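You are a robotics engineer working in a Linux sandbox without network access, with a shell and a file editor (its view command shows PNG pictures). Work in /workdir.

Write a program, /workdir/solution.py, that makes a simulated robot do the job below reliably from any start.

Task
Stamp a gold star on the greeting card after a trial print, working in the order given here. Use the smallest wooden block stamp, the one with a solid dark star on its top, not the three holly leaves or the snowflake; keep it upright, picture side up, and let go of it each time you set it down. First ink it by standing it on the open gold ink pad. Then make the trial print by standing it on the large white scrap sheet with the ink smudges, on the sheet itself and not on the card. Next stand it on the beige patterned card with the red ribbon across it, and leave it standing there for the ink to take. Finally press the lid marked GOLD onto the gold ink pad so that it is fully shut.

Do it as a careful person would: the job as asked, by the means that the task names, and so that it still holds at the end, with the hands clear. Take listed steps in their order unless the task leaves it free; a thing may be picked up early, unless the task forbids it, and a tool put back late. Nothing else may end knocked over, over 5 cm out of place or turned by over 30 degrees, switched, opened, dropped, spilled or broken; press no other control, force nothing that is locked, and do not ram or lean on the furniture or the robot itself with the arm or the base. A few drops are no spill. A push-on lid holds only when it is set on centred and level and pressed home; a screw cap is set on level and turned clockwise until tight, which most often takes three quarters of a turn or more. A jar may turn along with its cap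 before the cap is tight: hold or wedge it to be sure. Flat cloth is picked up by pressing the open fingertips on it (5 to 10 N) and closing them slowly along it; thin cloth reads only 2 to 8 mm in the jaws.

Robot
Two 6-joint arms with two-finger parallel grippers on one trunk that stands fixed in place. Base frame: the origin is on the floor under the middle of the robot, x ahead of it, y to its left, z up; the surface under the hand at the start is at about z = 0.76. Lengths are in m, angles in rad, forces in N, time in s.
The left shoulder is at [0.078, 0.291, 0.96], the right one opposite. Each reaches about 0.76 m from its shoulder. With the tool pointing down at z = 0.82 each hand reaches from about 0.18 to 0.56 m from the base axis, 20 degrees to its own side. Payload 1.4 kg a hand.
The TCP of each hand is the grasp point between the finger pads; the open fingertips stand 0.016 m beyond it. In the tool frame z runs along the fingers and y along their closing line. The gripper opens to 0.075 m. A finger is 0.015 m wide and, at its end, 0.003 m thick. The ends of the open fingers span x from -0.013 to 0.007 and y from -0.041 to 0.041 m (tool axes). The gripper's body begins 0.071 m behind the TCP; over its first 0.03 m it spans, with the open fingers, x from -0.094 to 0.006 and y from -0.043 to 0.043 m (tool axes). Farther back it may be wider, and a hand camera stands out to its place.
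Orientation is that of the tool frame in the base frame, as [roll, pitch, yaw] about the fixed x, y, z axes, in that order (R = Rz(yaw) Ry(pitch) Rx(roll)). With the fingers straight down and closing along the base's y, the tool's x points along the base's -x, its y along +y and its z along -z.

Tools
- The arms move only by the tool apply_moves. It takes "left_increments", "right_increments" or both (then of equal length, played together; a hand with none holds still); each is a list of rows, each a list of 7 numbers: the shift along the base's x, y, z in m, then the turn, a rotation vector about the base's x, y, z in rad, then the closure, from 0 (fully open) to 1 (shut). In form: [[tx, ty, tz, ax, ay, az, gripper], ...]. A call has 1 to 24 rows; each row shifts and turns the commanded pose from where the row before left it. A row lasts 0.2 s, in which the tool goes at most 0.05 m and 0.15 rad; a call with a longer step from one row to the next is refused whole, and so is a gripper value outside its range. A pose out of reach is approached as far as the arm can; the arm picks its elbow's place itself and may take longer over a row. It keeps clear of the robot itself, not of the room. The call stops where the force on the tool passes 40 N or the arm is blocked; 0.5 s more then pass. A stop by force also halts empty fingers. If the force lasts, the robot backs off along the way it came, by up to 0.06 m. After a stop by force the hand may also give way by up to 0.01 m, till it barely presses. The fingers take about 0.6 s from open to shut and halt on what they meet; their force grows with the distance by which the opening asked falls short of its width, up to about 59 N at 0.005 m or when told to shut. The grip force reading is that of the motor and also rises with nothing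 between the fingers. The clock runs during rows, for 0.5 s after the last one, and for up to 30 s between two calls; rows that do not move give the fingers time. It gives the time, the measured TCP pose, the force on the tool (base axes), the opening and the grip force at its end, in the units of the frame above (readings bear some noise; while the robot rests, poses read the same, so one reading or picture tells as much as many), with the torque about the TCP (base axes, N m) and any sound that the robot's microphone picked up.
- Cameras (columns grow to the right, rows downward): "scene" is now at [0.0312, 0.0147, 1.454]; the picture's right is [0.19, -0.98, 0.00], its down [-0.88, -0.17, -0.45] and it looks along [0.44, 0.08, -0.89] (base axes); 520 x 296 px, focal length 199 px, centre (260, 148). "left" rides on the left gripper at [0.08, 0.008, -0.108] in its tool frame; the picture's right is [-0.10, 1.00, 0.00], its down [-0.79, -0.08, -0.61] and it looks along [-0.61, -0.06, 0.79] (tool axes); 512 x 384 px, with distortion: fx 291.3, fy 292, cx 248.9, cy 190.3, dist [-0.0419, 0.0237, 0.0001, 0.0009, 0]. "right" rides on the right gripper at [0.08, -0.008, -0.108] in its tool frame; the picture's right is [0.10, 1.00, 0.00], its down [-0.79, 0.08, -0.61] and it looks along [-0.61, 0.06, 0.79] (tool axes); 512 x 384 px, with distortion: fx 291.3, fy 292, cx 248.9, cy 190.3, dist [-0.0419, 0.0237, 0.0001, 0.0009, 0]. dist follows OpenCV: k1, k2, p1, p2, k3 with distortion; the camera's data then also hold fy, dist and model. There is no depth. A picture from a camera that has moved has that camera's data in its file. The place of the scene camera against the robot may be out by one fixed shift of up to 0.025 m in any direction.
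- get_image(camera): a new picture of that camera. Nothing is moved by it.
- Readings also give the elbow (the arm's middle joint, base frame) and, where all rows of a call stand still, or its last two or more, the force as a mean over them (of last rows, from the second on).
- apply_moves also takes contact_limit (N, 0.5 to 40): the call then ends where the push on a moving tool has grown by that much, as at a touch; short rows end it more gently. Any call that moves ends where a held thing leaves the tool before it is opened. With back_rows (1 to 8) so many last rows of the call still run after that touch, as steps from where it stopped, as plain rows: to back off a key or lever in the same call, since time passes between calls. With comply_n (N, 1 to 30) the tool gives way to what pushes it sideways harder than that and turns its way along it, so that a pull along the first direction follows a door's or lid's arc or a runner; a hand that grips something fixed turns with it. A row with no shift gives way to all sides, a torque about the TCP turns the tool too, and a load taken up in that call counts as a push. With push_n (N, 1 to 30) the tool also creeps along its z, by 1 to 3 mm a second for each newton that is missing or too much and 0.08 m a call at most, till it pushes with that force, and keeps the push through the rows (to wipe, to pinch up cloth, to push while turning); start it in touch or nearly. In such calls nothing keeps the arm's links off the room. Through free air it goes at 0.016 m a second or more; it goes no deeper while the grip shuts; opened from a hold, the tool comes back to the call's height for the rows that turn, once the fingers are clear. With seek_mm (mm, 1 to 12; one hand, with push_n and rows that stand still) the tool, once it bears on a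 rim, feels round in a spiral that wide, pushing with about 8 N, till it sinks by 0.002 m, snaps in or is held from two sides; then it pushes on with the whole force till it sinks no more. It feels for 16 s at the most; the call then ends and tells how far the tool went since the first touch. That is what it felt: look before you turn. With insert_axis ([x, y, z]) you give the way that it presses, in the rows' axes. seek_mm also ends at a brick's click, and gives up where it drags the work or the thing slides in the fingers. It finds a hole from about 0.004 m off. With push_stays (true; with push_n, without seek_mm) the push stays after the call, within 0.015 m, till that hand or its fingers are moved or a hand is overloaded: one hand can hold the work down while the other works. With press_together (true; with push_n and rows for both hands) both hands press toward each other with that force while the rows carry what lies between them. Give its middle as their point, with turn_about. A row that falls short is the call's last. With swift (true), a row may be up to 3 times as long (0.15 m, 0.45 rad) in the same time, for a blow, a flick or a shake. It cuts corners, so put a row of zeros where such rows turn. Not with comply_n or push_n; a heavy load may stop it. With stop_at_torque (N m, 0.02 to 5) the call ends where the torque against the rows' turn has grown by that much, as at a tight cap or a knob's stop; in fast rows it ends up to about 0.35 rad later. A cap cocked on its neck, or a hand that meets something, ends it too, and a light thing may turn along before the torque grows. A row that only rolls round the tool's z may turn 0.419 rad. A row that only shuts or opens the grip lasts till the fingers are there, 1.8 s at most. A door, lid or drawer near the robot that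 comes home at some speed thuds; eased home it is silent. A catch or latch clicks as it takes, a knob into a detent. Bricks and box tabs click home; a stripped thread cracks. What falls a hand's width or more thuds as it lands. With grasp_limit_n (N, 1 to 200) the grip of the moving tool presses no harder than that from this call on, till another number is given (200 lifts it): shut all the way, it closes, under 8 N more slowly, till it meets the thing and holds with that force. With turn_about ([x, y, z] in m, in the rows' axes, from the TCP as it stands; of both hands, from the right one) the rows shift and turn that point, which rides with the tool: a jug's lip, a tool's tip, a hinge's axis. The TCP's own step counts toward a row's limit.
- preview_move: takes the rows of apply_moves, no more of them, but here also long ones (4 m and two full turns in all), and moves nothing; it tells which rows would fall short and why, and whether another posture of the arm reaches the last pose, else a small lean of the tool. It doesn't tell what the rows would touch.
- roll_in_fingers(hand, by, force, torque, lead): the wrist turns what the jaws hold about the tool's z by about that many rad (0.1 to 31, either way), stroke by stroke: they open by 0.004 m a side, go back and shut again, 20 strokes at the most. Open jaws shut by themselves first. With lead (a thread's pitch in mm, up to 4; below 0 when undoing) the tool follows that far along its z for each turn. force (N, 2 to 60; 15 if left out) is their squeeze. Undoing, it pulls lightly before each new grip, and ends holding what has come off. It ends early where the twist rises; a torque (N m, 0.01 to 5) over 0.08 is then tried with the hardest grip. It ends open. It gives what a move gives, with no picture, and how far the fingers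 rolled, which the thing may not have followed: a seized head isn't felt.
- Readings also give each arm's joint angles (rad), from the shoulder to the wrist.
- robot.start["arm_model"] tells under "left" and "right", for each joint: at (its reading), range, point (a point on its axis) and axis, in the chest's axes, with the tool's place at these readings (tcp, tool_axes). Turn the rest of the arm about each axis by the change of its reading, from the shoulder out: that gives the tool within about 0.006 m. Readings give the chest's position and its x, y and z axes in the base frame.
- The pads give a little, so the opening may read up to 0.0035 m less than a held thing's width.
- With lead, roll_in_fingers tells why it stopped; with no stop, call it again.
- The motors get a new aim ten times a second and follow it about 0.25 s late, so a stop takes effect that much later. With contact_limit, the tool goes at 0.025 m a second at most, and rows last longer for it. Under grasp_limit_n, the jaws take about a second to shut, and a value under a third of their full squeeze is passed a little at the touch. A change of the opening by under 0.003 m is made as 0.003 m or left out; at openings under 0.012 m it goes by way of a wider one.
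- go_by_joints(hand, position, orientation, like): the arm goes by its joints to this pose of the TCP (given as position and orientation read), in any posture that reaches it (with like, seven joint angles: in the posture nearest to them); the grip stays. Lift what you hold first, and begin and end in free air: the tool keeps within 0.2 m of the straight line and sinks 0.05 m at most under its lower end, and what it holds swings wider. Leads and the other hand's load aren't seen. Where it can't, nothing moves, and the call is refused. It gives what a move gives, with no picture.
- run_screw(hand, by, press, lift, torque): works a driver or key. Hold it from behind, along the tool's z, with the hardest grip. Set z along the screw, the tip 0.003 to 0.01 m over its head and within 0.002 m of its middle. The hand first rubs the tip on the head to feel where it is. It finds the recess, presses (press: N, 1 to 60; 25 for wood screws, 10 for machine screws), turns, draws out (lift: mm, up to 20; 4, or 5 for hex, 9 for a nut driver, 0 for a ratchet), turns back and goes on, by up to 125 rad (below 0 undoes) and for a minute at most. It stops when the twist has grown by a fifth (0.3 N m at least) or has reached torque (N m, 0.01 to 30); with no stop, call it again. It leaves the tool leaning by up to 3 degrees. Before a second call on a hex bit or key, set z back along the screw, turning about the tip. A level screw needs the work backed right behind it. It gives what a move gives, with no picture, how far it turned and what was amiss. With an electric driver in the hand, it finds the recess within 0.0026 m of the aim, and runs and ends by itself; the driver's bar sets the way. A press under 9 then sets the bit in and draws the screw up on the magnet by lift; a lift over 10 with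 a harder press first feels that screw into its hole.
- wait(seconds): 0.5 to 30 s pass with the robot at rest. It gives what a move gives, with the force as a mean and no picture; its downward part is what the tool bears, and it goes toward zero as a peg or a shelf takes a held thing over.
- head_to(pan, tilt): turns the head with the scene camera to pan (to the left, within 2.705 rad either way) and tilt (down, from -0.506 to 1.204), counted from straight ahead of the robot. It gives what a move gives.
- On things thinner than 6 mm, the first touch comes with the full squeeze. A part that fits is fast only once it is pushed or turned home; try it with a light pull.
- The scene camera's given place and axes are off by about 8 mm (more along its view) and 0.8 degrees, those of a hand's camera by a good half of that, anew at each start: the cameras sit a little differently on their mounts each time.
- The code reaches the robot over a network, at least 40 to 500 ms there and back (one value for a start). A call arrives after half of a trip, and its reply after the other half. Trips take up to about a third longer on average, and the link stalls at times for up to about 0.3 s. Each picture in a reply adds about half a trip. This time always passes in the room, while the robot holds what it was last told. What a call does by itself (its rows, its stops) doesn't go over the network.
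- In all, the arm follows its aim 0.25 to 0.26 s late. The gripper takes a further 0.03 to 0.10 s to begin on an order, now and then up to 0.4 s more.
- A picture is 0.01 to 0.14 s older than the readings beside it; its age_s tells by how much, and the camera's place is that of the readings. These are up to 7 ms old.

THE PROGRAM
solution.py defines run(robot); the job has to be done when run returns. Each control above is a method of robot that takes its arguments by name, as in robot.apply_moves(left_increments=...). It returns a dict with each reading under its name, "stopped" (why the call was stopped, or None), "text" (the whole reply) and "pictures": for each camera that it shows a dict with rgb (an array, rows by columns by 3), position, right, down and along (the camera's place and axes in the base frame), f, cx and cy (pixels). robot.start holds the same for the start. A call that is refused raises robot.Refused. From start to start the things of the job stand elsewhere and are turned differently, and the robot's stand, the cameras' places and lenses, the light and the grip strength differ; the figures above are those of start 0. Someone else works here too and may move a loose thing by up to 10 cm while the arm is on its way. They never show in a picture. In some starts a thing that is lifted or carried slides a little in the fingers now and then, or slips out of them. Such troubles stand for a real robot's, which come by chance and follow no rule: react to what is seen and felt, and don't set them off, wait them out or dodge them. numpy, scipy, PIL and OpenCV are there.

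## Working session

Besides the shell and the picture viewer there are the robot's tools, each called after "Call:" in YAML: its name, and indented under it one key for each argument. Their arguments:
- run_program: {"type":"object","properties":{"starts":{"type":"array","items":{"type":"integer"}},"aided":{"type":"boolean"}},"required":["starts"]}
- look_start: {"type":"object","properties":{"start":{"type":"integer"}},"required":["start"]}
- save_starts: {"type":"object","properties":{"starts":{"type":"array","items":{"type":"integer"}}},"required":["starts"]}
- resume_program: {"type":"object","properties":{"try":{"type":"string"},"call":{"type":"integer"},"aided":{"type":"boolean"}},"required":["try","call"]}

Start 0 reads:
t: 0.0
left_position: [0.2952, 0.1581, 0.998]
left_orientation: [3.136, 0.002, 3.14]
left_ft_force: [-0.5, -0.1, 0.5]
left_ft_torque: [-0.01, -0.04, 0.05]
left_width: 0.075
left_gripper_force: 0.0
left_joint angles: [0.473, 0.159, 0.0, 1.583, 1.401, 1.576, 0.473]
left_elbow: [0.1151, 0.2721, 1.2208]
right_position: [0.3306, -0.525, 0.943]
right_orientation: [-3.126, 0.004, 3.14]
right_ft_force: [-0.7, -0.2, 0.4]
right_ft_torque: [0.0, 0.01, 0.01]
right_width: 0.075
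right_gripper_force: 0.1
right_joint angles: [-0.616, 0.44, 0.0, 1.433, 1.258, 1.583, -0.614]
right_elbow: [0.168, -0.377, 1.1989]
chest position: [-0.0001, -0.0001, 0.96]
chest axes: [[1.0, 0.0, 0.0], [0.0, 1.0, 0.0], [0.0, 0.0, 1.0]]
head pan, tilt: [0.188, 1.107]
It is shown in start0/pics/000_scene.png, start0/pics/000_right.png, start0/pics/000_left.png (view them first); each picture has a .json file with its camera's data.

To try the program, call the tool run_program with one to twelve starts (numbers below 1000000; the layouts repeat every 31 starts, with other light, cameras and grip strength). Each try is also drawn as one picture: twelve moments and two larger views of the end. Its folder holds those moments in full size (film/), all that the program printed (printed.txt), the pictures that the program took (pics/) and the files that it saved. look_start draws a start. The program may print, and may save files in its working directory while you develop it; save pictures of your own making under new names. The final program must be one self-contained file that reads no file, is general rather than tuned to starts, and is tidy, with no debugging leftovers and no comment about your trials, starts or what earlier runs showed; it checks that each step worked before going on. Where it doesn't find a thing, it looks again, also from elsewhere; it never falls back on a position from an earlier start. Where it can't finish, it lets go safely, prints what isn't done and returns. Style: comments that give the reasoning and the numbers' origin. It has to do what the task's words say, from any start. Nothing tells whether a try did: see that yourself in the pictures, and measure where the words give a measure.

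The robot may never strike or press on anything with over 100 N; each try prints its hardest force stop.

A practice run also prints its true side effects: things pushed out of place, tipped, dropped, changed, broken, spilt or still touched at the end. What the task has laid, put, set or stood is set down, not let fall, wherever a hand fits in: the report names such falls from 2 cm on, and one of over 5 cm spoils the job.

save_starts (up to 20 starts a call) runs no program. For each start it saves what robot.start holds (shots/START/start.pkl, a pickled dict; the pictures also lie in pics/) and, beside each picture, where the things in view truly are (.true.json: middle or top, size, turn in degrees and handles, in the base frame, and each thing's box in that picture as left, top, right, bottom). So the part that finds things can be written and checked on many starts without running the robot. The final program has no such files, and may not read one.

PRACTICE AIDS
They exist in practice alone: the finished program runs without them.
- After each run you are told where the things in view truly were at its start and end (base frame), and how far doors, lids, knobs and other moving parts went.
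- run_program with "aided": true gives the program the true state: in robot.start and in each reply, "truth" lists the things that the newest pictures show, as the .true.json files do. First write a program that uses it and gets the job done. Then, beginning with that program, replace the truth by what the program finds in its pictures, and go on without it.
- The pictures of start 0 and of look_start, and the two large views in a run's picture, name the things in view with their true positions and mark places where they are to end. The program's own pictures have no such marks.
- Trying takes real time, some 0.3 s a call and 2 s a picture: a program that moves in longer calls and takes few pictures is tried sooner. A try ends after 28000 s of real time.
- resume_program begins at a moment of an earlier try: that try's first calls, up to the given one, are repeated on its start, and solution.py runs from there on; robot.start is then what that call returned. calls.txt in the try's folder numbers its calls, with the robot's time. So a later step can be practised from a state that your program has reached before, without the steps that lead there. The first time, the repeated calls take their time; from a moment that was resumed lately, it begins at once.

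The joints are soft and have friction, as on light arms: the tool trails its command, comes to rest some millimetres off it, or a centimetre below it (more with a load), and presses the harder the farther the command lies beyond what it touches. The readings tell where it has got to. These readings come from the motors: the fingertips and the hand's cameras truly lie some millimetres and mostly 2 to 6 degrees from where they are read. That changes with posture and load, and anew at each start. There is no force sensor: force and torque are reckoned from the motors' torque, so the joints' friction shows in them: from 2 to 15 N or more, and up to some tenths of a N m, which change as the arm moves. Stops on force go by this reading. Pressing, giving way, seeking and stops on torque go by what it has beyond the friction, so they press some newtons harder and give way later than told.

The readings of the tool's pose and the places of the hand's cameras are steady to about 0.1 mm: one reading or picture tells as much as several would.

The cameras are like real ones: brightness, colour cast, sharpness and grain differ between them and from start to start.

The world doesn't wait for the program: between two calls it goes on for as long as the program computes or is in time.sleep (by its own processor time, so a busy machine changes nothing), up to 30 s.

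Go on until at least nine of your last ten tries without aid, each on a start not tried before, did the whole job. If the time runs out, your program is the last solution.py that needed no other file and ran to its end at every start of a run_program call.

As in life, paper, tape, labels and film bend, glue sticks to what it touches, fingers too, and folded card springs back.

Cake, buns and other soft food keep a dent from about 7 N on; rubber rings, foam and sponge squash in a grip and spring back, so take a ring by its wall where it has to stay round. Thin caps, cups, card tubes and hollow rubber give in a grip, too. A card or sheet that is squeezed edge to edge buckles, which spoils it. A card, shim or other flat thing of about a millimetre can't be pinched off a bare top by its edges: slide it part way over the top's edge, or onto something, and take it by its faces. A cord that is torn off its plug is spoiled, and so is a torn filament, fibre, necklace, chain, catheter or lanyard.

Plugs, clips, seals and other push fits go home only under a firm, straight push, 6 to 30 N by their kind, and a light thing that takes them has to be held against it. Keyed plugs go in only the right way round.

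```bash
cd /workdir; ls -laR . | head -50; cat start0/pics/*.json; nproc; python3 -V
```

```text
.:
total 16
drwxr-xr-x  4 agent agent 4096 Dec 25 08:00 .
drwxr-xr-x 22 root  root  4096 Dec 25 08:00 ..
drwxr-xr-x  2 agent agent 4096 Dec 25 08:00 pics
drwxr-xr-x  3 agent agent 4096 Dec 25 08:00 start0

./pics:
total 8
drwxr-xr-x 2 agent agent 4096 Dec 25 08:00 .
drwxr-xr-x 4 agent agent 4096 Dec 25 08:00 ..

./start0:
total 12
drwxr-xr-x 3 agent agent 4096 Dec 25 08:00 .
drwxr-xr-x 4 agent agent 4096 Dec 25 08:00 ..
drwxr-xr-x 2 agent agent 4096 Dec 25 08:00 pics

./start0/pics:
total 840
drwxr-xr-x 2 agent agent   4096 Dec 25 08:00 .
drwxr-xr-x 3 agent agent   4096 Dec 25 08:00 ..
-rw-r--r-- 1 agent agent    273 Jan  1  1970 000_left.json
-rw-r--r-- 1 agent agent 301566 Jan  1  1970 000_left.png
-rw-r--r-- 1 agent agent    278 Jan  1  1970 000_right.json
-rw-r--r-- 1 agent agent 290772 Jan  1  1970 000_right.png
-rw-r--r-- 1 agent agent    197 Jan  1  1970 000_scene.json
-rw-r--r-- 1 agent agent 245332 Jan  1  1970 000_scene.png
{"position": [0.2151, 0.1663, 1.1057], "right": [0.1, 0.9949, 0.0056], "down": [0.7851, -0.0823, 0.614], "along": [0.6113, -0.0571, -0.7893], "f": 291.3, "cx": 248.9, "cy": 190.3, "fy": 292.0, "dist": [-0.0419, 0.0237, 0.0001, 0.0009, 0], "model": "radial", "age_s": 0.027}{"position": [0.2508, -0.5309, 1.0511], "right": [-0.0933, 0.9955, -0.0158], "down": [0.7853, 0.0833, 0.6135], "along": [0.6121, 0.0448, -0.7895], "f": 291.3, "cx": 248.9, "cy": 190.3, "fy": 292.0, "dist": [-0.0419, 0.0237, 0.0001, 0.0009, 0], "model": "radial", "age_s": 0.028}{"position": [0.0312, 0.0147, 1.454], "right": [0.1875, -0.9823, 0.0], "down": [-0.8785, -0.1677, -0.4474], "along": [0.4394, 0.0839, -0.8943], "f": 199.2, "cx": 260.0, "cy": 148.0, "age_s": 0.021}2
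Python 3.13.15
```

View /workdir/start0/pics/000_scene.png

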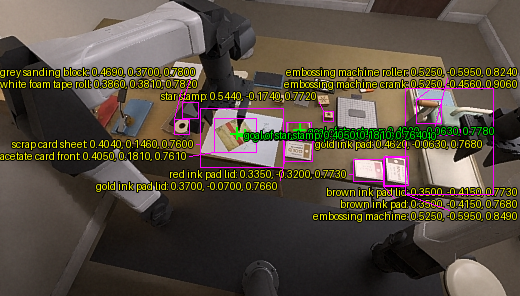

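View /workdir/start0/pics/000_left.png

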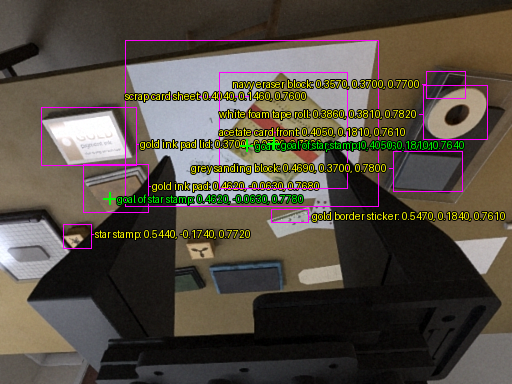

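View /workdir/start0/pics/000_right.png

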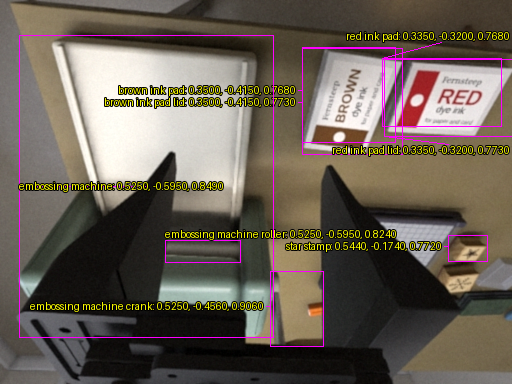

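Call:
save_starts:
  starts: [0,1,2,3,4,5,6,7,8,9,10,11,12,13,14,15,16,17,18,19]

```text
shots/0: start.pkl, pics/000_scene.true.json, pics/000_right.true.json, pics/000_left.true.json
shots/1: start.pkl, pics/000_scene.true.json, pics/000_right.true.json, pics/000_left.true.json
shots/2: start.pkl, pics/000_scene.true.json, pics/000_right.true.json, pics/000_left.true.json
shots/3: start.pkl, pics/000_scene.true.json, pics/000_right.true.json, pics/000_left.true.json
shots/4: start.pkl, pics/000_scene.true.json, pics/000_right.true.json, pics/000_left.true.json
shots/5: start.pkl, pics/000_scene.true.json, pics/000_right.true.json, pics/000_left.true.json
shots/6: start.pkl, pics/000_scene.true.json, pics/000_right.true.json, pics/000_left.true.json
shots/7: start.pkl, pics/000_scene.true.json, pics/000_right.true.json, pics/000_left.true.json
shots/8: start.pkl, pics/000_scene.true.json, pics/000_right.true.json, pics/000_left.true.json
shots/9: start.pkl, pics/000_scene.true.json, pics/000_right.true.json, pics/000_left.true.json
shots/10: start.pkl, pics/000_scene.true.json, pics/000_right.true.json, pics/000_left.true.json
shots/11: start.pkl, pics/000_scene.true.json, pics/000_right.true.json, pics/000_left.true.json
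shots/12: start.pkl, pics/000_scene.true.json, pics/000_right.true.json, pics/000_left.true.json
shots/13: start.pkl, pics/000_scene.true.json, pics/000_right.true.json, pics/000_left.true.json
shots/14: start.pkl, pics/000_scene.true.json, pics/000_right.true.json, pics/000_left.true.json
shots/15: start.pkl, pics/000_scene.true.json, pics/000_right.true.json, pics/000_left.true.json
shots/16: start.pkl, pics/000_scene.true.json, pics/000_right.true.json, pics/000_left.true.json
shots/17: start.pkl, pics/000_scene.true.json, pics/000_right.true.json, pics/000_left.true.json
shots/18: start.pkl, pics/000_scene.true.json, pics/000_right.true.json, pics/000_left.true.json
shots/19: start.pkl, pics/000_scene.true.json, pics/000_right.true.json, pics/000_left.true.json
```

```bash
cd /workdir; ls -R shots | head -40; cat shots/0/pics/*scene*.true.json
```

```text
shots:
0
1
10
11
12
13
14
15
16
17
18
19
2
3
4
5
6
7
8
9

shots/0:
pics
start.pkl

shots/0/pics:
000_left.json
000_left.png
000_left.true.json
000_right.json
000_right.png
000_right.true.json
000_scene.json
000_scene.png
000_scene.true.json

shots/1:
pics
start.pkl
{"time_s": 0.0, "things": [{"name": "star stamp", "centre": [0.544, -0.174, 0.772], "size": [0.032, 0.032, 0.024], "yaw": -86.0, "tilt": 0, "foot_top_z": [0.76, 0.784], "box": [323, 111, 333, 121]}, {"name": "gold ink pad", "centre": [0.462, -0.063, 0.768], "size": [0.096, 0.068, 0.016], "yaw": 97.0, "tilt": 0, "foot_top_z": [0.76, 0.775], "box": [286, 122, 311, 138]}, {"name": "scrap card sheet", "centre": [0.404, 0.146, 0.76], "size": [0.279, 0.216, 0.0], "yaw": 88.0, "tilt": 0, "foot_top_z": [0.76, 0.76], "box": [200, 108, 283, 167]}, {"name": "acetate card front", "centre": [0.405, 0.181, 0.761], "size": [0.118, 0.122, 0.001], "yaw": 43.0, "tilt": 0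, "foot_top_z": [0.76, 0.761], "box": [214, 118, 256, 152]}, {"name": "brown ink pad lid", "centre": [0.35, -0.415, 0.773], "size": [0.096, 0.068, 0.012], "yaw": 178.0, "tilt": 0, "foot_top_z": [0.767, 0.779], "box": [384, 156, 408, 185]}, {"name": "brown ink pad", "centre": [0.35, -0.415, 0.768], "size": [0.096, 0.068, 0.016], "yaw": 178.0, "tilt": 0, "foot_top_z": [0.76, 0.775], "box": [383, 157, 405, 186]}, {"name": "embossing machine crank", "centre": [0.525, -0.456, 0.906], "handles": [[0.525, -0.437, 0.93]], "moves": "turns", "axis": [0.0, -1.0, 0.0], "pivot": [0.525, -0.475, 0.86], "now": 0.0, "shut_open": [0.0, 360.0], "box": [416, 99, 441, 123]}, {"name": "embossing machine roller", "centre": [0.525, -0.595, 0.824], "moves": "turns", "axis": [0.0, 1.0, 0.0], "pivot": [0.525, -0.595, 0.824], "now": 0.0, "shut_open": [0.0, 360.0], "box": [434, 129, 460, 135]}, {"name": "embossing machine", "centre": [0.525, -0.595, 0.849], "size": [0.23, 0.43, 0.177], "yaw": 90.0, "tilt": 0, "foot_top_z": [0.76, 0.937], "box": [405, 88, 493, 194]}, {"name": "red ink pad lid", "centre": [0.335, -0.32, 0.773], "size": [0.096, 0.068, 0.012], "yaw": 92.0, "tilt": 0, "foot_top_z": [0.767, 0.779], "box": [353, 159, 384, 181]}, {"name": "red ink pad", "centre": [0.335, -0.32, 0.768], "size": [0.096, 0.068, 0.016], "yaw": 92.0, "tilt": 0, "foot_top_z": [0.76, 0.775]}, {"name": "navy eraser block", "centre": [0.357, 0.37, 0.77], "size": [0.028, 0.028, 0.012], "yaw": 76.0, "tilt": 0, "foot_top_z": [0.764, 0.776]}, {"name": "white foam tape roll", "centre": [0.386, 0.381, 0.782], "size": [0.062, 0.062, 0.012], "yaw": 77.0, "tilt": 0, "foot_top_z": [0.776, 0.788], "box": [174, 119, 189, 134]}, {"name": "gold ink pad lid", "centre": [0.37, -0.07, 0.766], "size": [0.096, 0.068, 0.012], "yaw": 90.0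, "tilt": 0, "foot_top_z": [0.76, 0.772], "box": [284, 140, 312, 161]}, {"name": "gold border sticker", "centre": [0.547, 0.184, 0.761], "size": [0.062, 0.005, 0.0], "yaw": 108.0, "tilt": 0, "foot_top_z": [0.761, 0.761]}, {"name": "grey sanding block", "centre": [0.469, 0.37, 0.78], "size": [0.07, 0.055, 0.009], "yaw": 78.0, "tilt": 0, "foot_top_z": [0.776, 0.785], "box": [182, 102, 198, 118]}]}
```

Call:
save_starts:
  starts: [20,21,22,23,24,25,26,27,28,29,30]

```text
shots/20: start.pkl, pics/000_scene.true.json, pics/000_right.true.json, pics/000_left.true.json
shots/21: start.pkl, pics/000_scene.true.json, pics/000_right.true.json, pics/000_left.true.json
shots/22: start.pkl, pics/000_scene.true.json, pics/000_right.true.json, pics/000_left.true.json
shots/23: start.pkl, pics/000_scene.true.json, pics/000_right.true.json, pics/000_left.true.json
shots/24: start.pkl, pics/000_scene.true.json, pics/000_right.true.json, pics/000_left.true.json
shots/25: start.pkl, pics/000_scene.true.json, pics/000_right.true.json, pics/000_left.true.json
shots/26: start.pkl, pics/000_scene.true.json, pics/000_right.true.json, pics/000_left.true.json
shots/27: start.pkl, pics/000_scene.true.json, pics/000_right.true.json, pics/000_left.true.json
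shots/28: start.pkl, pics/000_scene.true.json, pics/000_right.true.json, pics/000_left.true.json
shots/29: start.pkl, pics/000_scene.true.json, pics/000_right.true.json, pics/000_left.true.json
shots/30: start.pkl, pics/000_scene.true.json, pics/000_right.true.json, pics/000_left.true.json
```

```bash
cd /workdir; cat > /tmp/a.py <<'E'
import pickle, json, glob, numpy as np
d=pickle.load(open('shots/0/start.pkl','rb'))
for k,v in d.items():
    if k=='pictures':
        for c,p in v.items(): print(c,{a:(b if a!='rgb' else b.shape) for a,b in p.items()})
    else: print(k,repr(v)[:3000])
for s in range(20):
    T={}
    for c in ['scene','left','right']:
        for t in json.load(open(f'shots/{s}/pics/000_{c}.true.json'))['things']: T[t['name']]=t
    d=pickle.load(open(f'shots/{s}/start.pkl','rb'))
    print(s, d['left_position'], d['right_position'])
    for n in ['star stamp','gold ink pad','gold ink pad lid','scrap card sheet','acetate card front']:
        if n in T: print('   ',n,T[n]['centre'],T[n]['size'],T[n]['yaw'])
    print('    ',[n for n in T])
E
python3 /tmp/a.py
```

```text
stopped None
text 't: 0.0\nleft_position: [0.2952, 0.1581, 0.998]\nleft_orientation: [3.136, 0.002, 3.14]\nleft_ft_force: [-0.5, -0.1, 0.5]\nleft_ft_torque: [-0.01, -0.04, 0.05]\nleft_width: 0.075\nleft_gripper_force: 0.0\nleft_joint angles: [0.473, 0.159, 0.0, 1.583, 1.401, 1.576, 0.473]\nleft_elbow: [0.1151, 0.2721, 1.2208]\nright_position: [0.3306, -0.525, 0.943]\nright_orientation: [-3.126, 0.004, 3.14]\nright_ft_force: [-0.7, -0.2, 0.4]\nright_ft_torque: [0.0, 0.01, 0.01]\nright_width: 0.075\nright_gripper_force: 0.1\nright_joint angles: [-0.616, 0.44, 0.0, 1.433, 1.258, 1.583, -0.614]\nright_elbow: [0.168, -0.377, 1.1989]\nchest position: [-0.0001, -0.0001, 0.96]\nchest axes: [[1.0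, 0.0, 0.0], [0.0, 1.0, 0.0], [0.0, 0.0, 1.0]]\nhead pan, tilt: [0.188, 1.107]'
t 0.0
left_position [0.2952, 0.1581, 0.998]
left_orientation [3.136, 0.002, 3.14]
left_ft_force [-0.5, -0.1, 0.5]
left_ft_torque [-0.01, -0.04, 0.05]
left_width 0.075
left_gripper_force 0.0
left_joint angles [0.473, 0.159, 0.0, 1.583, 1.401, 1.576, 0.473]
left_elbow [0.1151, 0.2721, 1.2208]
right_position [0.3306, -0.525, 0.943]
right_orientation [-3.126, 0.004, 3.14]
right_ft_force [-0.7, -0.2, 0.4]
right_ft_torque [0.0, 0.01, 0.01]
right_width 0.075
right_gripper_force 0.1
right_joint angles [-0.616, 0.44, 0.0, 1.433, 1.258, 1.583, -0.614]
right_elbow [0.168, -0.377, 1.1989]
chest position [-0.0001, -0.0001, 0.96]
chest axes [[1.0, 0.0, 0.0], [0.0, 1.0, 0.0], [0.0, 0.0, 1.0]]
head pan, tilt [0.188, 1.107]
scene {'position': array([0.0312, 0.0147, 1.454 ]), 'right': array([ 0.1875, -0.9823,  0.    ]), 'down': array([-0.8785, -0.1677, -0.4474]), 'along': array([ 0.4394,  0.0839, -0.8943]), 'f': 199.2, 'cx': 260.0, 'cy': 148.0, 'age_s': 0.021, 'rgb': (296, 520, 3)}
right {'position': array([ 0.2508, -0.5309,  1.0511]), 'right': array([-0.0933,  0.9955, -0.0158]), 'down': array([0.7853, 0.0833, 0.6135]), 'along': array([ 0.6121,  0.0448, -0.7895]), 'f': 291.3, 'cx': 248.9, 'cy': 190.3, 'fy': 292.0, 'dist': array([-0.0419,  0.0237,  0.0001,  0.0009,  0.    ]), 'model': 'radial', 'age_s': 0.028, 'rgb': (384, 512, 3)}
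left {'position': array([0.2151, 0.1663, 1.1057]), 'right': array([0.1   , 0.9949, 0.0056]), 'down': array([ 0.7851, -0.0823,  0.614 ]), 'along': array([ 0.6113, -0.0571, -0.7893]), 'f': 291.3, 'cx': 248.9, 'cy': 190.3, 'fy': 292.0, 'dist': array([-0.0419,  0.0237,  0.0001,  0.0009,  0.    ]), 'model': 'radial', 'age_s': 0.027, 'rgb': (384, 512, 3)}
arm_model {'left': {'at': [0.47333, 0.15795, 0.0, 1.58319, 1.4008, 1.57621, 0.47246], 'range': [[-2.58309, 3.01942], [-1.53589, 2.05949], [0.0, 0.0], [0.03491, 3.05433], [-1.53589, 1.53589], [0.03491, 3.10669], [-2.05949, 2.05949]], 'point': [[0.06, 0.3, -0.0409], [0.0778, 0.2909, 0.0], [0.0778, 0.2909, 0.0], [0.1148, 0.2719, 0.2607], [0.3387, 0.1572, 0.2783], [0.3739, 0.1392, 0.2043], [0.3388, 0.1574, 0.169]], 'axis': [[0.0, 0.0, -1.0], [0.4558, 0.8901, 0.0], [0.0, 0.0, 0.0], [0.4558, 0.8901, 0.0], [0.4558, 0.8901, 0.0], [0.8901, -0.4558, -0.0003], [-0.0022, -0.0049, 1.0]], 'slides': [False, False, False, False, False, False, False], 'tcp': [0.2951, 0.1581, 0.0379], 'tool_axes': [[-1.0, 0.0009, -0.0022], [0.0009, 1.0, 0.0049], [0.0022, 0.0049, -1.0]]}, 'right': {'at': [-0.61628, 0.43982, 0.0, 1.43257, 1.25786, 1.58214, -0.61418], 'range': [[-2.58309, 3.01942], [-1.53589, 2.05949], [0.0, 0.0], [0.03491, 3.05433], [-1.53589, 1.53589], [0.03491, 3.10669], [-2.05949, 2.05949]], 'point': [[0.06, -0.3, -0.0409], [0.0763, -0.3115, 0.0], [0.0763, -0.3115, 0.0], [0.1681, -0.3765, 0.2389], [0.3735, -0.522, 0.2234], [0.4064, -0.5454, 0.1498], [0.3743, -0.5231, 0.1141]], 'axis': [[0.0, 0.0, 1.0], [0.578, 0.816, 0.0], [0.0, 0.0, 0.0], [0.578, 0.816, 0.0], [0.578, 0.816, 0.0], [-0.816, 0.578, -0.0114], [0.0027, -0.0159, -0.9999]], 'slides': [False, False, False, False, False, False, False], 'tcp': [0.3307, -0.5251, -0.017], 'tool_axes': [[-1.0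, 0.0021, -0.0028], [0.0022, 0.9999, -0.0159], [0.0027, -0.0159, -0.9999]]}}
0 [0.2952, 0.1581, 0.998] [0.3306, -0.525, 0.943]
    star stamp [0.544, -0.174, 0.772] [0.032, 0.032, 0.024] -86.0
    gold ink pad [0.462, -0.063, 0.768] [0.096, 0.068, 0.016] 97.0
    gold ink pad lid [0.37, -0.07, 0.766] [0.096, 0.068, 0.012] 90.0
    scrap card sheet [0.404, 0.146, 0.76] [0.279, 0.216, 0.0] 88.0
    acetate card front [0.405, 0.181, 0.761] [0.118, 0.122, 0.001] 43.0
     ['star stamp', 'gold ink pad', 'scrap card sheet', 'acetate card front', 'brown ink pad lid', 'brown ink pad', 'embossing machine crank', 'embossing machine roller', 'embossing machine', 'red ink pad lid', 'red ink pad', 'navy eraser block', 'white foam tape roll', 'gold ink pad lid', 'gold border sticker', 'grey sanding block']
1 [0.3143, 0.1094, 0.9801] [0.3291, -0.2176, 0.9409]
    star stamp [0.374, -0.236, 0.772] [0.032, 0.032, 0.024] -67.0
    gold ink pad [0.496, -0.112, 0.768] [0.096, 0.068, 0.016] 23.0
    gold ink pad lid [0.37, -0.12, 0.766] [0.096, 0.068, 0.012] 90.0
    scrap card sheet [0.404, 0.096, 0.76] [0.279, 0.216, 0.0] 88.0
    acetate card front [0.405, 0.131, 0.761] [0.118, 0.122, 0.001] 43.0
     ['star stamp', 'gold ink pad', 'scrap card sheet', 'acetate card front', 'gold ink pad lid', 'red ink pad lid', 'red ink pad', 'brown ink pad lid', 'navy eraser block', 'brown ink pad', 'white foam tape roll', 'stamping platform lid', 'stamping platform', 'greeting cling stamp', 'gold border sticker', 'grey sanding block']
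2 [0.361, 0.1563, 0.9408] [0.3547, -0.1742, 0.9417]
    star stamp [0.437, -0.154, 0.772] [0.032, 0.032, 0.024] -39.0
    gold ink pad [0.552, -0.104, 0.768] [0.096, 0.068, 0.016] 63.0
    gold ink pad lid [0.42, -0.07, 0.766] [0.096, 0.068, 0.012] 90.0
    scrap card sheet [0.454, 0.146, 0.76] [0.279, 0.216, 0.0] 88.0
    acetate card front [0.455, 0.181, 0.761] [0.118, 0.122, 0.001] 43.0
     ['star stamp', 'gold ink pad', 'scrap card sheet', 'acetate card front', 'gold ink pad lid', 'red ink pad lid', 'red ink pad', 'navy eraser block', 'white foam tape roll', 'brown ink pad lid', 'brown ink pad', 'gold border sticker', 'grey sanding block', 'gem sticker sheet', 'clear plastic tray', 'black foam stamping mat']
3 [0.3132, 0.1108, 0.9761] [0.3173, -0.1006, 0.9414]
    star stamp [0.369, -0.163, 0.772] [0.032, 0.032, 0.024] 138.0
    gold ink pad [0.43, -0.07, 0.768] [0.096, 0.068, 0.016] 90.0
    gold ink pad lid [0.32, -0.07, 0.766] [0.096, 0.068, 0.012] 90.0
    scrap card sheet [0.354, 0.146, 0.76] [0.279, 0.216, 0.0] 88.0
    acetate card front [0.355, 0.181, 0.761] [0.118, 0.122, 0.001] 43.0
     ['star stamp', 'gold ink pad', 'scrap card sheet', 'acetate card front', 'gold ink pad lid', 'red ink pad lid', 'red ink pad', 'gold border sticker', 'square stamp block', 'snowflake stamp', 'holly stamp', 'gem sticker sheet', 'stamping platform lid', 'pearl sticker sheet', 'greeting cling stamp', 'stamping platform']
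4 [0.2582, 0.0898, 1.0022] [0.3079, -0.1283, 0.9869]
    star stamp [0.445, -0.174, 0.772] [0.032, 0.032, 0.024] 105.0
    gold ink pad [0.495, -0.075, 0.768] [0.096, 0.068, 0.016] -13.0
    gold ink pad lid [0.37, -0.07, 0.766] [0.096, 0.068, 0.012] 90.0
    scrap card sheet [0.404, 0.146, 0.76] [0.279, 0.216, 0.0] 88.0
    acetate card front [0.405, 0.182, 0.761] [0.118, 0.122, 0.001] 43.0
     ['star stamp', 'gold ink pad', 'scrap card sheet', 'acetate card front', 'gold ink pad lid', 'red ink pad lid', 'red ink pad', 'brown ink pad lid', 'brown ink pad', 'navy eraser block', 'stamping platform lid', 'white foam tape roll', 'snowflake stamp', 'greeting cling stamp', 'stamping platform', 'gold border sticker']
5 [0.2855, 0.172, 1.0026] [0.3211, -0.0875, 0.9415]
    star stamp [0.338, -0.103, 0.772] [0.032, 0.032, 0.024] -77.0
    gold ink pad [0.441, -0.052, 0.768] [0.096, 0.068, 0.016] -113.0
    gold ink pad lid [0.32, -0.02, 0.766] [0.096, 0.068, 0.012] 90.0
    scrap card sheet [0.354, 0.196, 0.76] [0.279, 0.216, 0.0] 88.0
    acetate card front [0.355, 0.231, 0.761] [0.118, 0.122, 0.001] 43.0
     ['star stamp', 'gold ink pad', 'scrap card sheet', 'acetate card front', 'gold ink pad lid', 'red ink pad lid', 'red ink pad', 'stamping platform lid', 'snowflake stamp', 'greeting cling stamp', 'stamping platform', 'square stamp block', 'brown ink pad lid', 'brown ink pad', 'holly stamp', 'gold border sticker']
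6 [0.3188, 0.1055, 0.9416] [0.2641, -0.4644, 0.9993]
    star stamp [0.512, -0.169, 0.772] [0.032, 0.032, 0.024] -38.0
    gold ink pad [0.543, -0.084, 0.768] [0.096, 0.068, 0.016] -9.0
    gold ink pad lid [0.42, -0.07, 0.766] [0.096, 0.068, 0.012] 90.0
    scrap card sheet [0.454, 0.146, 0.76] [0.279, 0.216, 0.0] 88.0
    acetate card front [0.455, 0.181, 0.761] [0.118, 0.122, 0.001] 43.0
     ['star stamp', 'gold ink pad', 'scrap card sheet', 'acetate card front', 'brown ink pad lid', 'gold ink pad lid', 'brown ink pad', 'red ink pad lid', 'red ink pad', 'embossing machine crank', 'navy eraser block', 'white foam tape roll', 'gold border sticker', 'gem sticker sheet', 'clear plastic tray', 'grey sanding block']
7 [0.3302, 0.2121, 0.9777] [0.3557, -0.4868, 0.9406]
    star stamp [0.498, -0.097, 0.772] [0.032, 0.032, 0.024] -178.0
    gold ink pad [0.48, -0.02, 0.768] [0.096, 0.068, 0.016] 90.0
    gold ink pad lid [0.37, -0.02, 0.766] [0.096, 0.068, 0.012] 90.0
    scrap card sheet [0.404, 0.196, 0.76] [0.279, 0.216, 0.0] 88.0
    acetate card front [0.405, 0.232, 0.761] [0.118, 0.122, 0.001] 43.0
     ['star stamp', 'gold ink pad', 'scrap card sheet', 'acetate card front', 'embossing machine crank', 'brown ink pad lid', 'brown ink pad', 'embossing machine roller', 'embossing machine', 'red ink pad lid', 'red ink pad', 'navy eraser block', 'white foam tape roll', 'gold border sticker', 'gold ink pad lid', 'grey sanding block']
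8 [0.3015, 0.1456, 0.9663] [0.2972, -0.1517, 0.9975]
    star stamp [0.603, -0.165, 0.772] [0.032, 0.032, 0.024] -88.0
    gold ink pad [0.52, -0.062, 0.768] [0.096, 0.068, 0.016] 93.0
    gold ink pad lid [0.42, -0.07, 0.766] [0.096, 0.068, 0.012] 90.0
    scrap card sheet [0.454, 0.146, 0.76] [0.279, 0.216, 0.0] 88.0
    acetate card front [0.455, 0.181, 0.761] [0.118, 0.122, 0.001] 43.0
     ['star stamp', 'gold ink pad', 'scrap card sheet', 'acetate card front', 'gold ink pad lid', 'red ink pad lid', 'red ink pad', 'navy eraser block', 'white foam tape roll', 'clear plastic tray', 'brown ink pad lid', 'grey sanding block', 'gold border sticker', 'black foam stamping mat', 'brown ink pad', 'gem sticker sheet']
9 [0.2641, 0.0726, 0.997] [0.2405, -0.4855, 0.9676]
    star stamp [0.434, -0.221, 0.772] [0.032, 0.032, 0.024] 25.0
    gold ink pad [0.43, -0.12, 0.768] [0.096, 0.068, 0.016] 90.0
    gold ink pad lid [0.32, -0.12, 0.766] [0.096, 0.068, 0.012] 90.0
    scrap card sheet [0.354, 0.096, 0.76] [0.279, 0.216, 0.0] 88.0
    acetate card front [0.355, 0.131, 0.761] [0.118, 0.122, 0.001] 43.0
     ['star stamp', 'gold ink pad', 'scrap card sheet', 'acetate card front', 'brown ink pad lid', 'brown ink pad', 'red ink pad lid', 'red ink pad', 'embossing machine crank', 'gold ink pad lid', 'embossing machine roller', 'embossing machine', 'gold border sticker', 'navy eraser block', 'white foam tape roll', 'gem sticker sheet']
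10 [0.3573, 0.1719, 0.942] [0.2657, -0.4613, 0.9654]
    star stamp [0.462, -0.169, 0.772] [0.032, 0.032, 0.024] 138.0
    gold ink pad [0.484, -0.055, 0.768] [0.096, 0.068, 0.016] 73.0
    scrap card sheet [0.404, 0.146, 0.76] [0.279, 0.216, 0.0] 88.0
    acetate card front [0.405, 0.181, 0.761] [0.118, 0.122, 0.001] 43.0
     ['star stamp', 'gold ink pad', 'scrap card sheet', 'acetate card front', 'brown ink pad lid', 'brown ink pad', 'red ink pad lid', 'red ink pad', 'navy eraser block', 'white foam tape roll', 'gold border sticker', 'embossing machine crank', 'grey sanding block', 'gem sticker sheet', 'pearl sticker sheet', 'clear plastic tray']
11 [0.3525, 0.1797, 0.942] [0.2615, -0.4616, 1.0088]
    star stamp [0.403, -0.185, 0.772] [0.032, 0.032, 0.024] -14.0
    gold ink pad [0.526, -0.076, 0.768] [0.096, 0.068, 0.016] -89.0
    scrap card sheet [0.404, 0.146, 0.76] [0.279, 0.216, 0.0] 88.0
    acetate card front [0.405, 0.181, 0.761] [0.118, 0.122, 0.001] 43.0
     ['star stamp', 'gold ink pad', 'scrap card sheet', 'acetate card front', 'navy eraser block', 'brown ink pad lid', 'white foam tape roll', 'brown ink pad', 'gold border sticker', 'grey sanding block', 'clear plastic tray', 'pearl sticker sheet', 'gem sticker sheet', 'black foam stamping mat', 'red ink pad lid', 'embossing machine crank']
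12 [0.3194, 0.0989, 0.9765] [0.3235, -0.2257, 0.9859]
    star stamp [0.39, -0.199, 0.772] [0.032, 0.032, 0.024] 179.0
    gold ink pad [0.511, -0.184, 0.768] [0.096, 0.068, 0.016] -105.0
    gold ink pad lid [0.37, -0.12, 0.766] [0.096, 0.068, 0.012] 90.0
    scrap card sheet [0.404, 0.096, 0.76] [0.279, 0.216, 0.0] 88.0
    acetate card front [0.405, 0.131, 0.761] [0.118, 0.122, 0.001] 43.0
     ['star stamp', 'gold ink pad', 'scrap card sheet', 'acetate card front', 'gold ink pad lid', 'red ink pad lid', 'red ink pad', 'navy eraser block', 'white foam tape roll', 'gold border sticker', 'brown ink pad lid', 'brown ink pad', 'gem sticker sheet', 'grey sanding block', 'pearl sticker sheet', 'clear plastic tray']
13 [0.3144, 0.1086, 0.9881] [0.3044, -0.551, 0.9426]
    star stamp [0.472, -0.213, 0.772] [0.032, 0.032, 0.024] 59.0
    gold ink pad [0.468, -0.102, 0.768] [0.096, 0.068, 0.016] 103.0
    gold ink pad lid [0.37, -0.12, 0.766] [0.096, 0.068, 0.012] 90.0
    scrap card sheet [0.404, 0.096, 0.76] [0.279, 0.216, 0.0] 88.0
    acetate card front [0.405, 0.131, 0.761] [0.118, 0.122, 0.001] 43.0
     ['star stamp', 'gold ink pad', 'scrap card sheet', 'acetate card front', 'brown ink pad lid', 'brown ink pad', 'embossing machine crank', 'red ink pad lid', 'red ink pad', 'embossing machine roller', 'embossing machine', 'navy eraser block', 'white foam tape roll', 'gold ink pad lid', 'gold border sticker', 'grey sanding block']
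14 [0.3508, 0.1844, 0.9416] [0.3606, -0.1577, 0.9414]
    star stamp [0.445, -0.156, 0.772] [0.032, 0.032, 0.024] -109.0
    gold ink pad [0.493, -0.053, 0.768] [0.096, 0.068, 0.016] -14.0
    gold ink pad lid [0.37, -0.07, 0.766] [0.096, 0.068, 0.012] 90.0
    scrap card sheet [0.404, 0.146, 0.76] [0.279, 0.216, 0.0] 88.0
    acetate card front [0.405, 0.181, 0.761] [0.118, 0.122, 0.001] 43.0
     ['star stamp', 'gold ink pad', 'scrap card sheet', 'acetate card front', 'gold ink pad lid', 'red ink pad lid', 'red ink pad', 'navy eraser block', 'white foam tape roll', 'gold border sticker', 'grey sanding block', 'clear plastic tray', 'black foam stamping mat', 'pearl sticker sheet', 'gem sticker sheet', 'stamping platform lid']
15 [0.2989, 0.1538, 0.9867] [0.3301, -0.5242, 0.9437]
    star stamp [0.577, -0.158, 0.772] [0.032, 0.032, 0.024] -114.0
    gold ink pad [0.557, -0.079, 0.768] [0.096, 0.068, 0.016] -3.0
    gold ink pad lid [0.42, -0.07, 0.766] [0.096, 0.068, 0.012] 90.0
    scrap card sheet [0.454, 0.146, 0.76] [0.279, 0.216, 0.0] 88.0
    acetate card front [0.455, 0.181, 0.761] [0.118, 0.122, 0.001] 43.0
     ['star stamp', 'gold ink pad', 'scrap card sheet', 'acetate card front', 'brown ink pad lid', 'brown ink pad', 'embossing machine crank', 'red ink pad lid', 'red ink pad', 'embossing machine roller', 'embossing machine', 'navy eraser block', 'white foam tape roll', 'gold ink pad lid', 'clear plastic tray', 'grey sanding block']
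16 [0.3195, 0.0941, 0.9419] [0.356, -0.1687, 0.9412]
    star stamp [0.357, -0.229, 0.772] [0.032, 0.032, 0.024] -87.0
    gold ink pad [0.425, -0.112, 0.768] [0.096, 0.068, 0.016] 116.0
    gold ink pad lid [0.32, -0.12, 0.766] [0.096, 0.068, 0.012] 90.0
    scrap card sheet [0.354, 0.096, 0.76] [0.279, 0.216, 0.0] 88.0
    acetate card front [0.355, 0.131, 0.761] [0.118, 0.122, 0.001] 43.0
     ['star stamp', 'gold ink pad', 'scrap card sheet', 'acetate card front', 'gold ink pad lid', 'gold border sticker', 'gem sticker sheet', 'snowflake stamp', 'red ink pad lid', 'square stamp block', 'red ink pad', 'pearl sticker sheet', 'navy eraser block', 'white foam tape roll', 'stamping platform lid', 'holly stamp']
17 [0.3587, 0.1618, 0.941] [0.3046, -0.1351, 1.0184]
    star stamp [0.392, -0.167, 0.772] [0.032, 0.032, 0.024] 113.0
    gold ink pad [0.493, -0.109, 0.768] [0.096, 0.068, 0.016] 71.0
    gold ink pad lid [0.37, -0.07, 0.766] [0.096, 0.068, 0.012] 90.0
    scrap card sheet [0.404, 0.146, 0.76] [0.279, 0.216, 0.0] 88.0
    acetate card front [0.405, 0.181, 0.761] [0.118, 0.122, 0.001] 43.0
     ['star stamp', 'gold ink pad', 'scrap card sheet', 'acetate card front', 'gold border sticker', 'gold ink pad lid', 'navy eraser block', 'white foam tape roll', 'gem sticker sheet', 'pearl sticker sheet', 'grey sanding block', 'clear plastic tray', 'black foam stamping mat', 'red ink pad lid', 'red ink pad', 'holly stamp']
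18 [0.3102, 0.1258, 0.9843] [0.3282, -0.2193, 1.0039]
    star stamp [0.449, -0.212, 0.772] [0.032, 0.032, 0.024] 13.0
    gold ink pad [0.508, -0.129, 0.768] [0.096, 0.068, 0.016] 86.0
    gold ink pad lid [0.37, -0.12, 0.766] [0.096, 0.068, 0.012] 90.0
    scrap card sheet [0.404, 0.096, 0.76] [0.279, 0.216, 0.0] 88.0
    acetate card front [0.405, 0.131, 0.761] [0.118, 0.122, 0.001] 43.0
     ['star stamp', 'gold ink pad', 'scrap card sheet', 'acetate card front', 'gold ink pad lid', 'red ink pad lid', 'red ink pad', 'navy eraser block', 'white foam tape roll', 'grey sanding block', 'clear plastic tray', 'gold border sticker', 'black foam stamping mat', 'brown ink pad lid', 'pearl sticker sheet', 'gem sticker sheet']
19 [0.3037, 0.1379, 0.9654] [0.2555, -0.0935, 1.0147]
    star stamp [0.331, -0.117, 0.772] [0.032, 0.032, 0.024] 58.0
    gold ink pad [0.422, -0.089, 0.768] [0.096, 0.068, 0.016] 8.0
    gold ink pad lid [0.32, -0.02, 0.766] [0.096, 0.068, 0.012] 90.0
    scrap card sheet [0.354, 0.196, 0.76] [0.279, 0.216, 0.0] 88.0
    acetate card front [0.355, 0.232, 0.761] [0.118, 0.122, 0.001] 43.0
     ['star stamp', 'gold ink pad', 'scrap card sheet', 'acetate card front', 'gold ink pad lid', 'gold border sticker', 'red ink pad lid', 'red ink pad', 'gem sticker sheet', 'holly stamp', 'pearl sticker sheet', 'navy eraser block', 'white foam tape roll', 'grey sanding block', 'square stamp block', 'brown ink pad lid']
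```

```bash
cd /workdir; mkdir -p view; cat > /tmp/b.py <<'E'
import pickle, numpy as np, cv2
def mont(ss,name,cam='scene',sc=2,cols=2,crop=None):
    ims=[]
    for s in ss:
        d=pickle.load(open(f'shots/{s}/start.pkl','rb'))
        im=d['pictures'][cam]['rgb'][:,:,::-1]
        if crop: im=im[crop[1]:crop[3],crop[0]:crop[2]]
        im=cv2.resize(im,None,fx=sc,fy=sc,interpolation=cv2.INTER_CUBIC)
        cv2.putText(im,str(s),(5,20),0,0.7,(0,255,0),2)
        ims.append(im)
    while len(ims)%cols: ims.append(ims[0]*0)
    cv2.imwrite(name,np.vstack([np.hstack(ims[i:i+cols]) for i in range(0,len(ims),cols)]))
mont([0,1,2,3],'view/a.png',sc=1.9)
mont([1,2,3,4,5,8],'view/b.png',cam='right',sc=1.25,cols=3)
mont([1,2,3,4,5,8],'view/c.png',cam='left',sc=1.25,cols=3)
E
python3 /tmp/b.py
```

```text
(no output)
```

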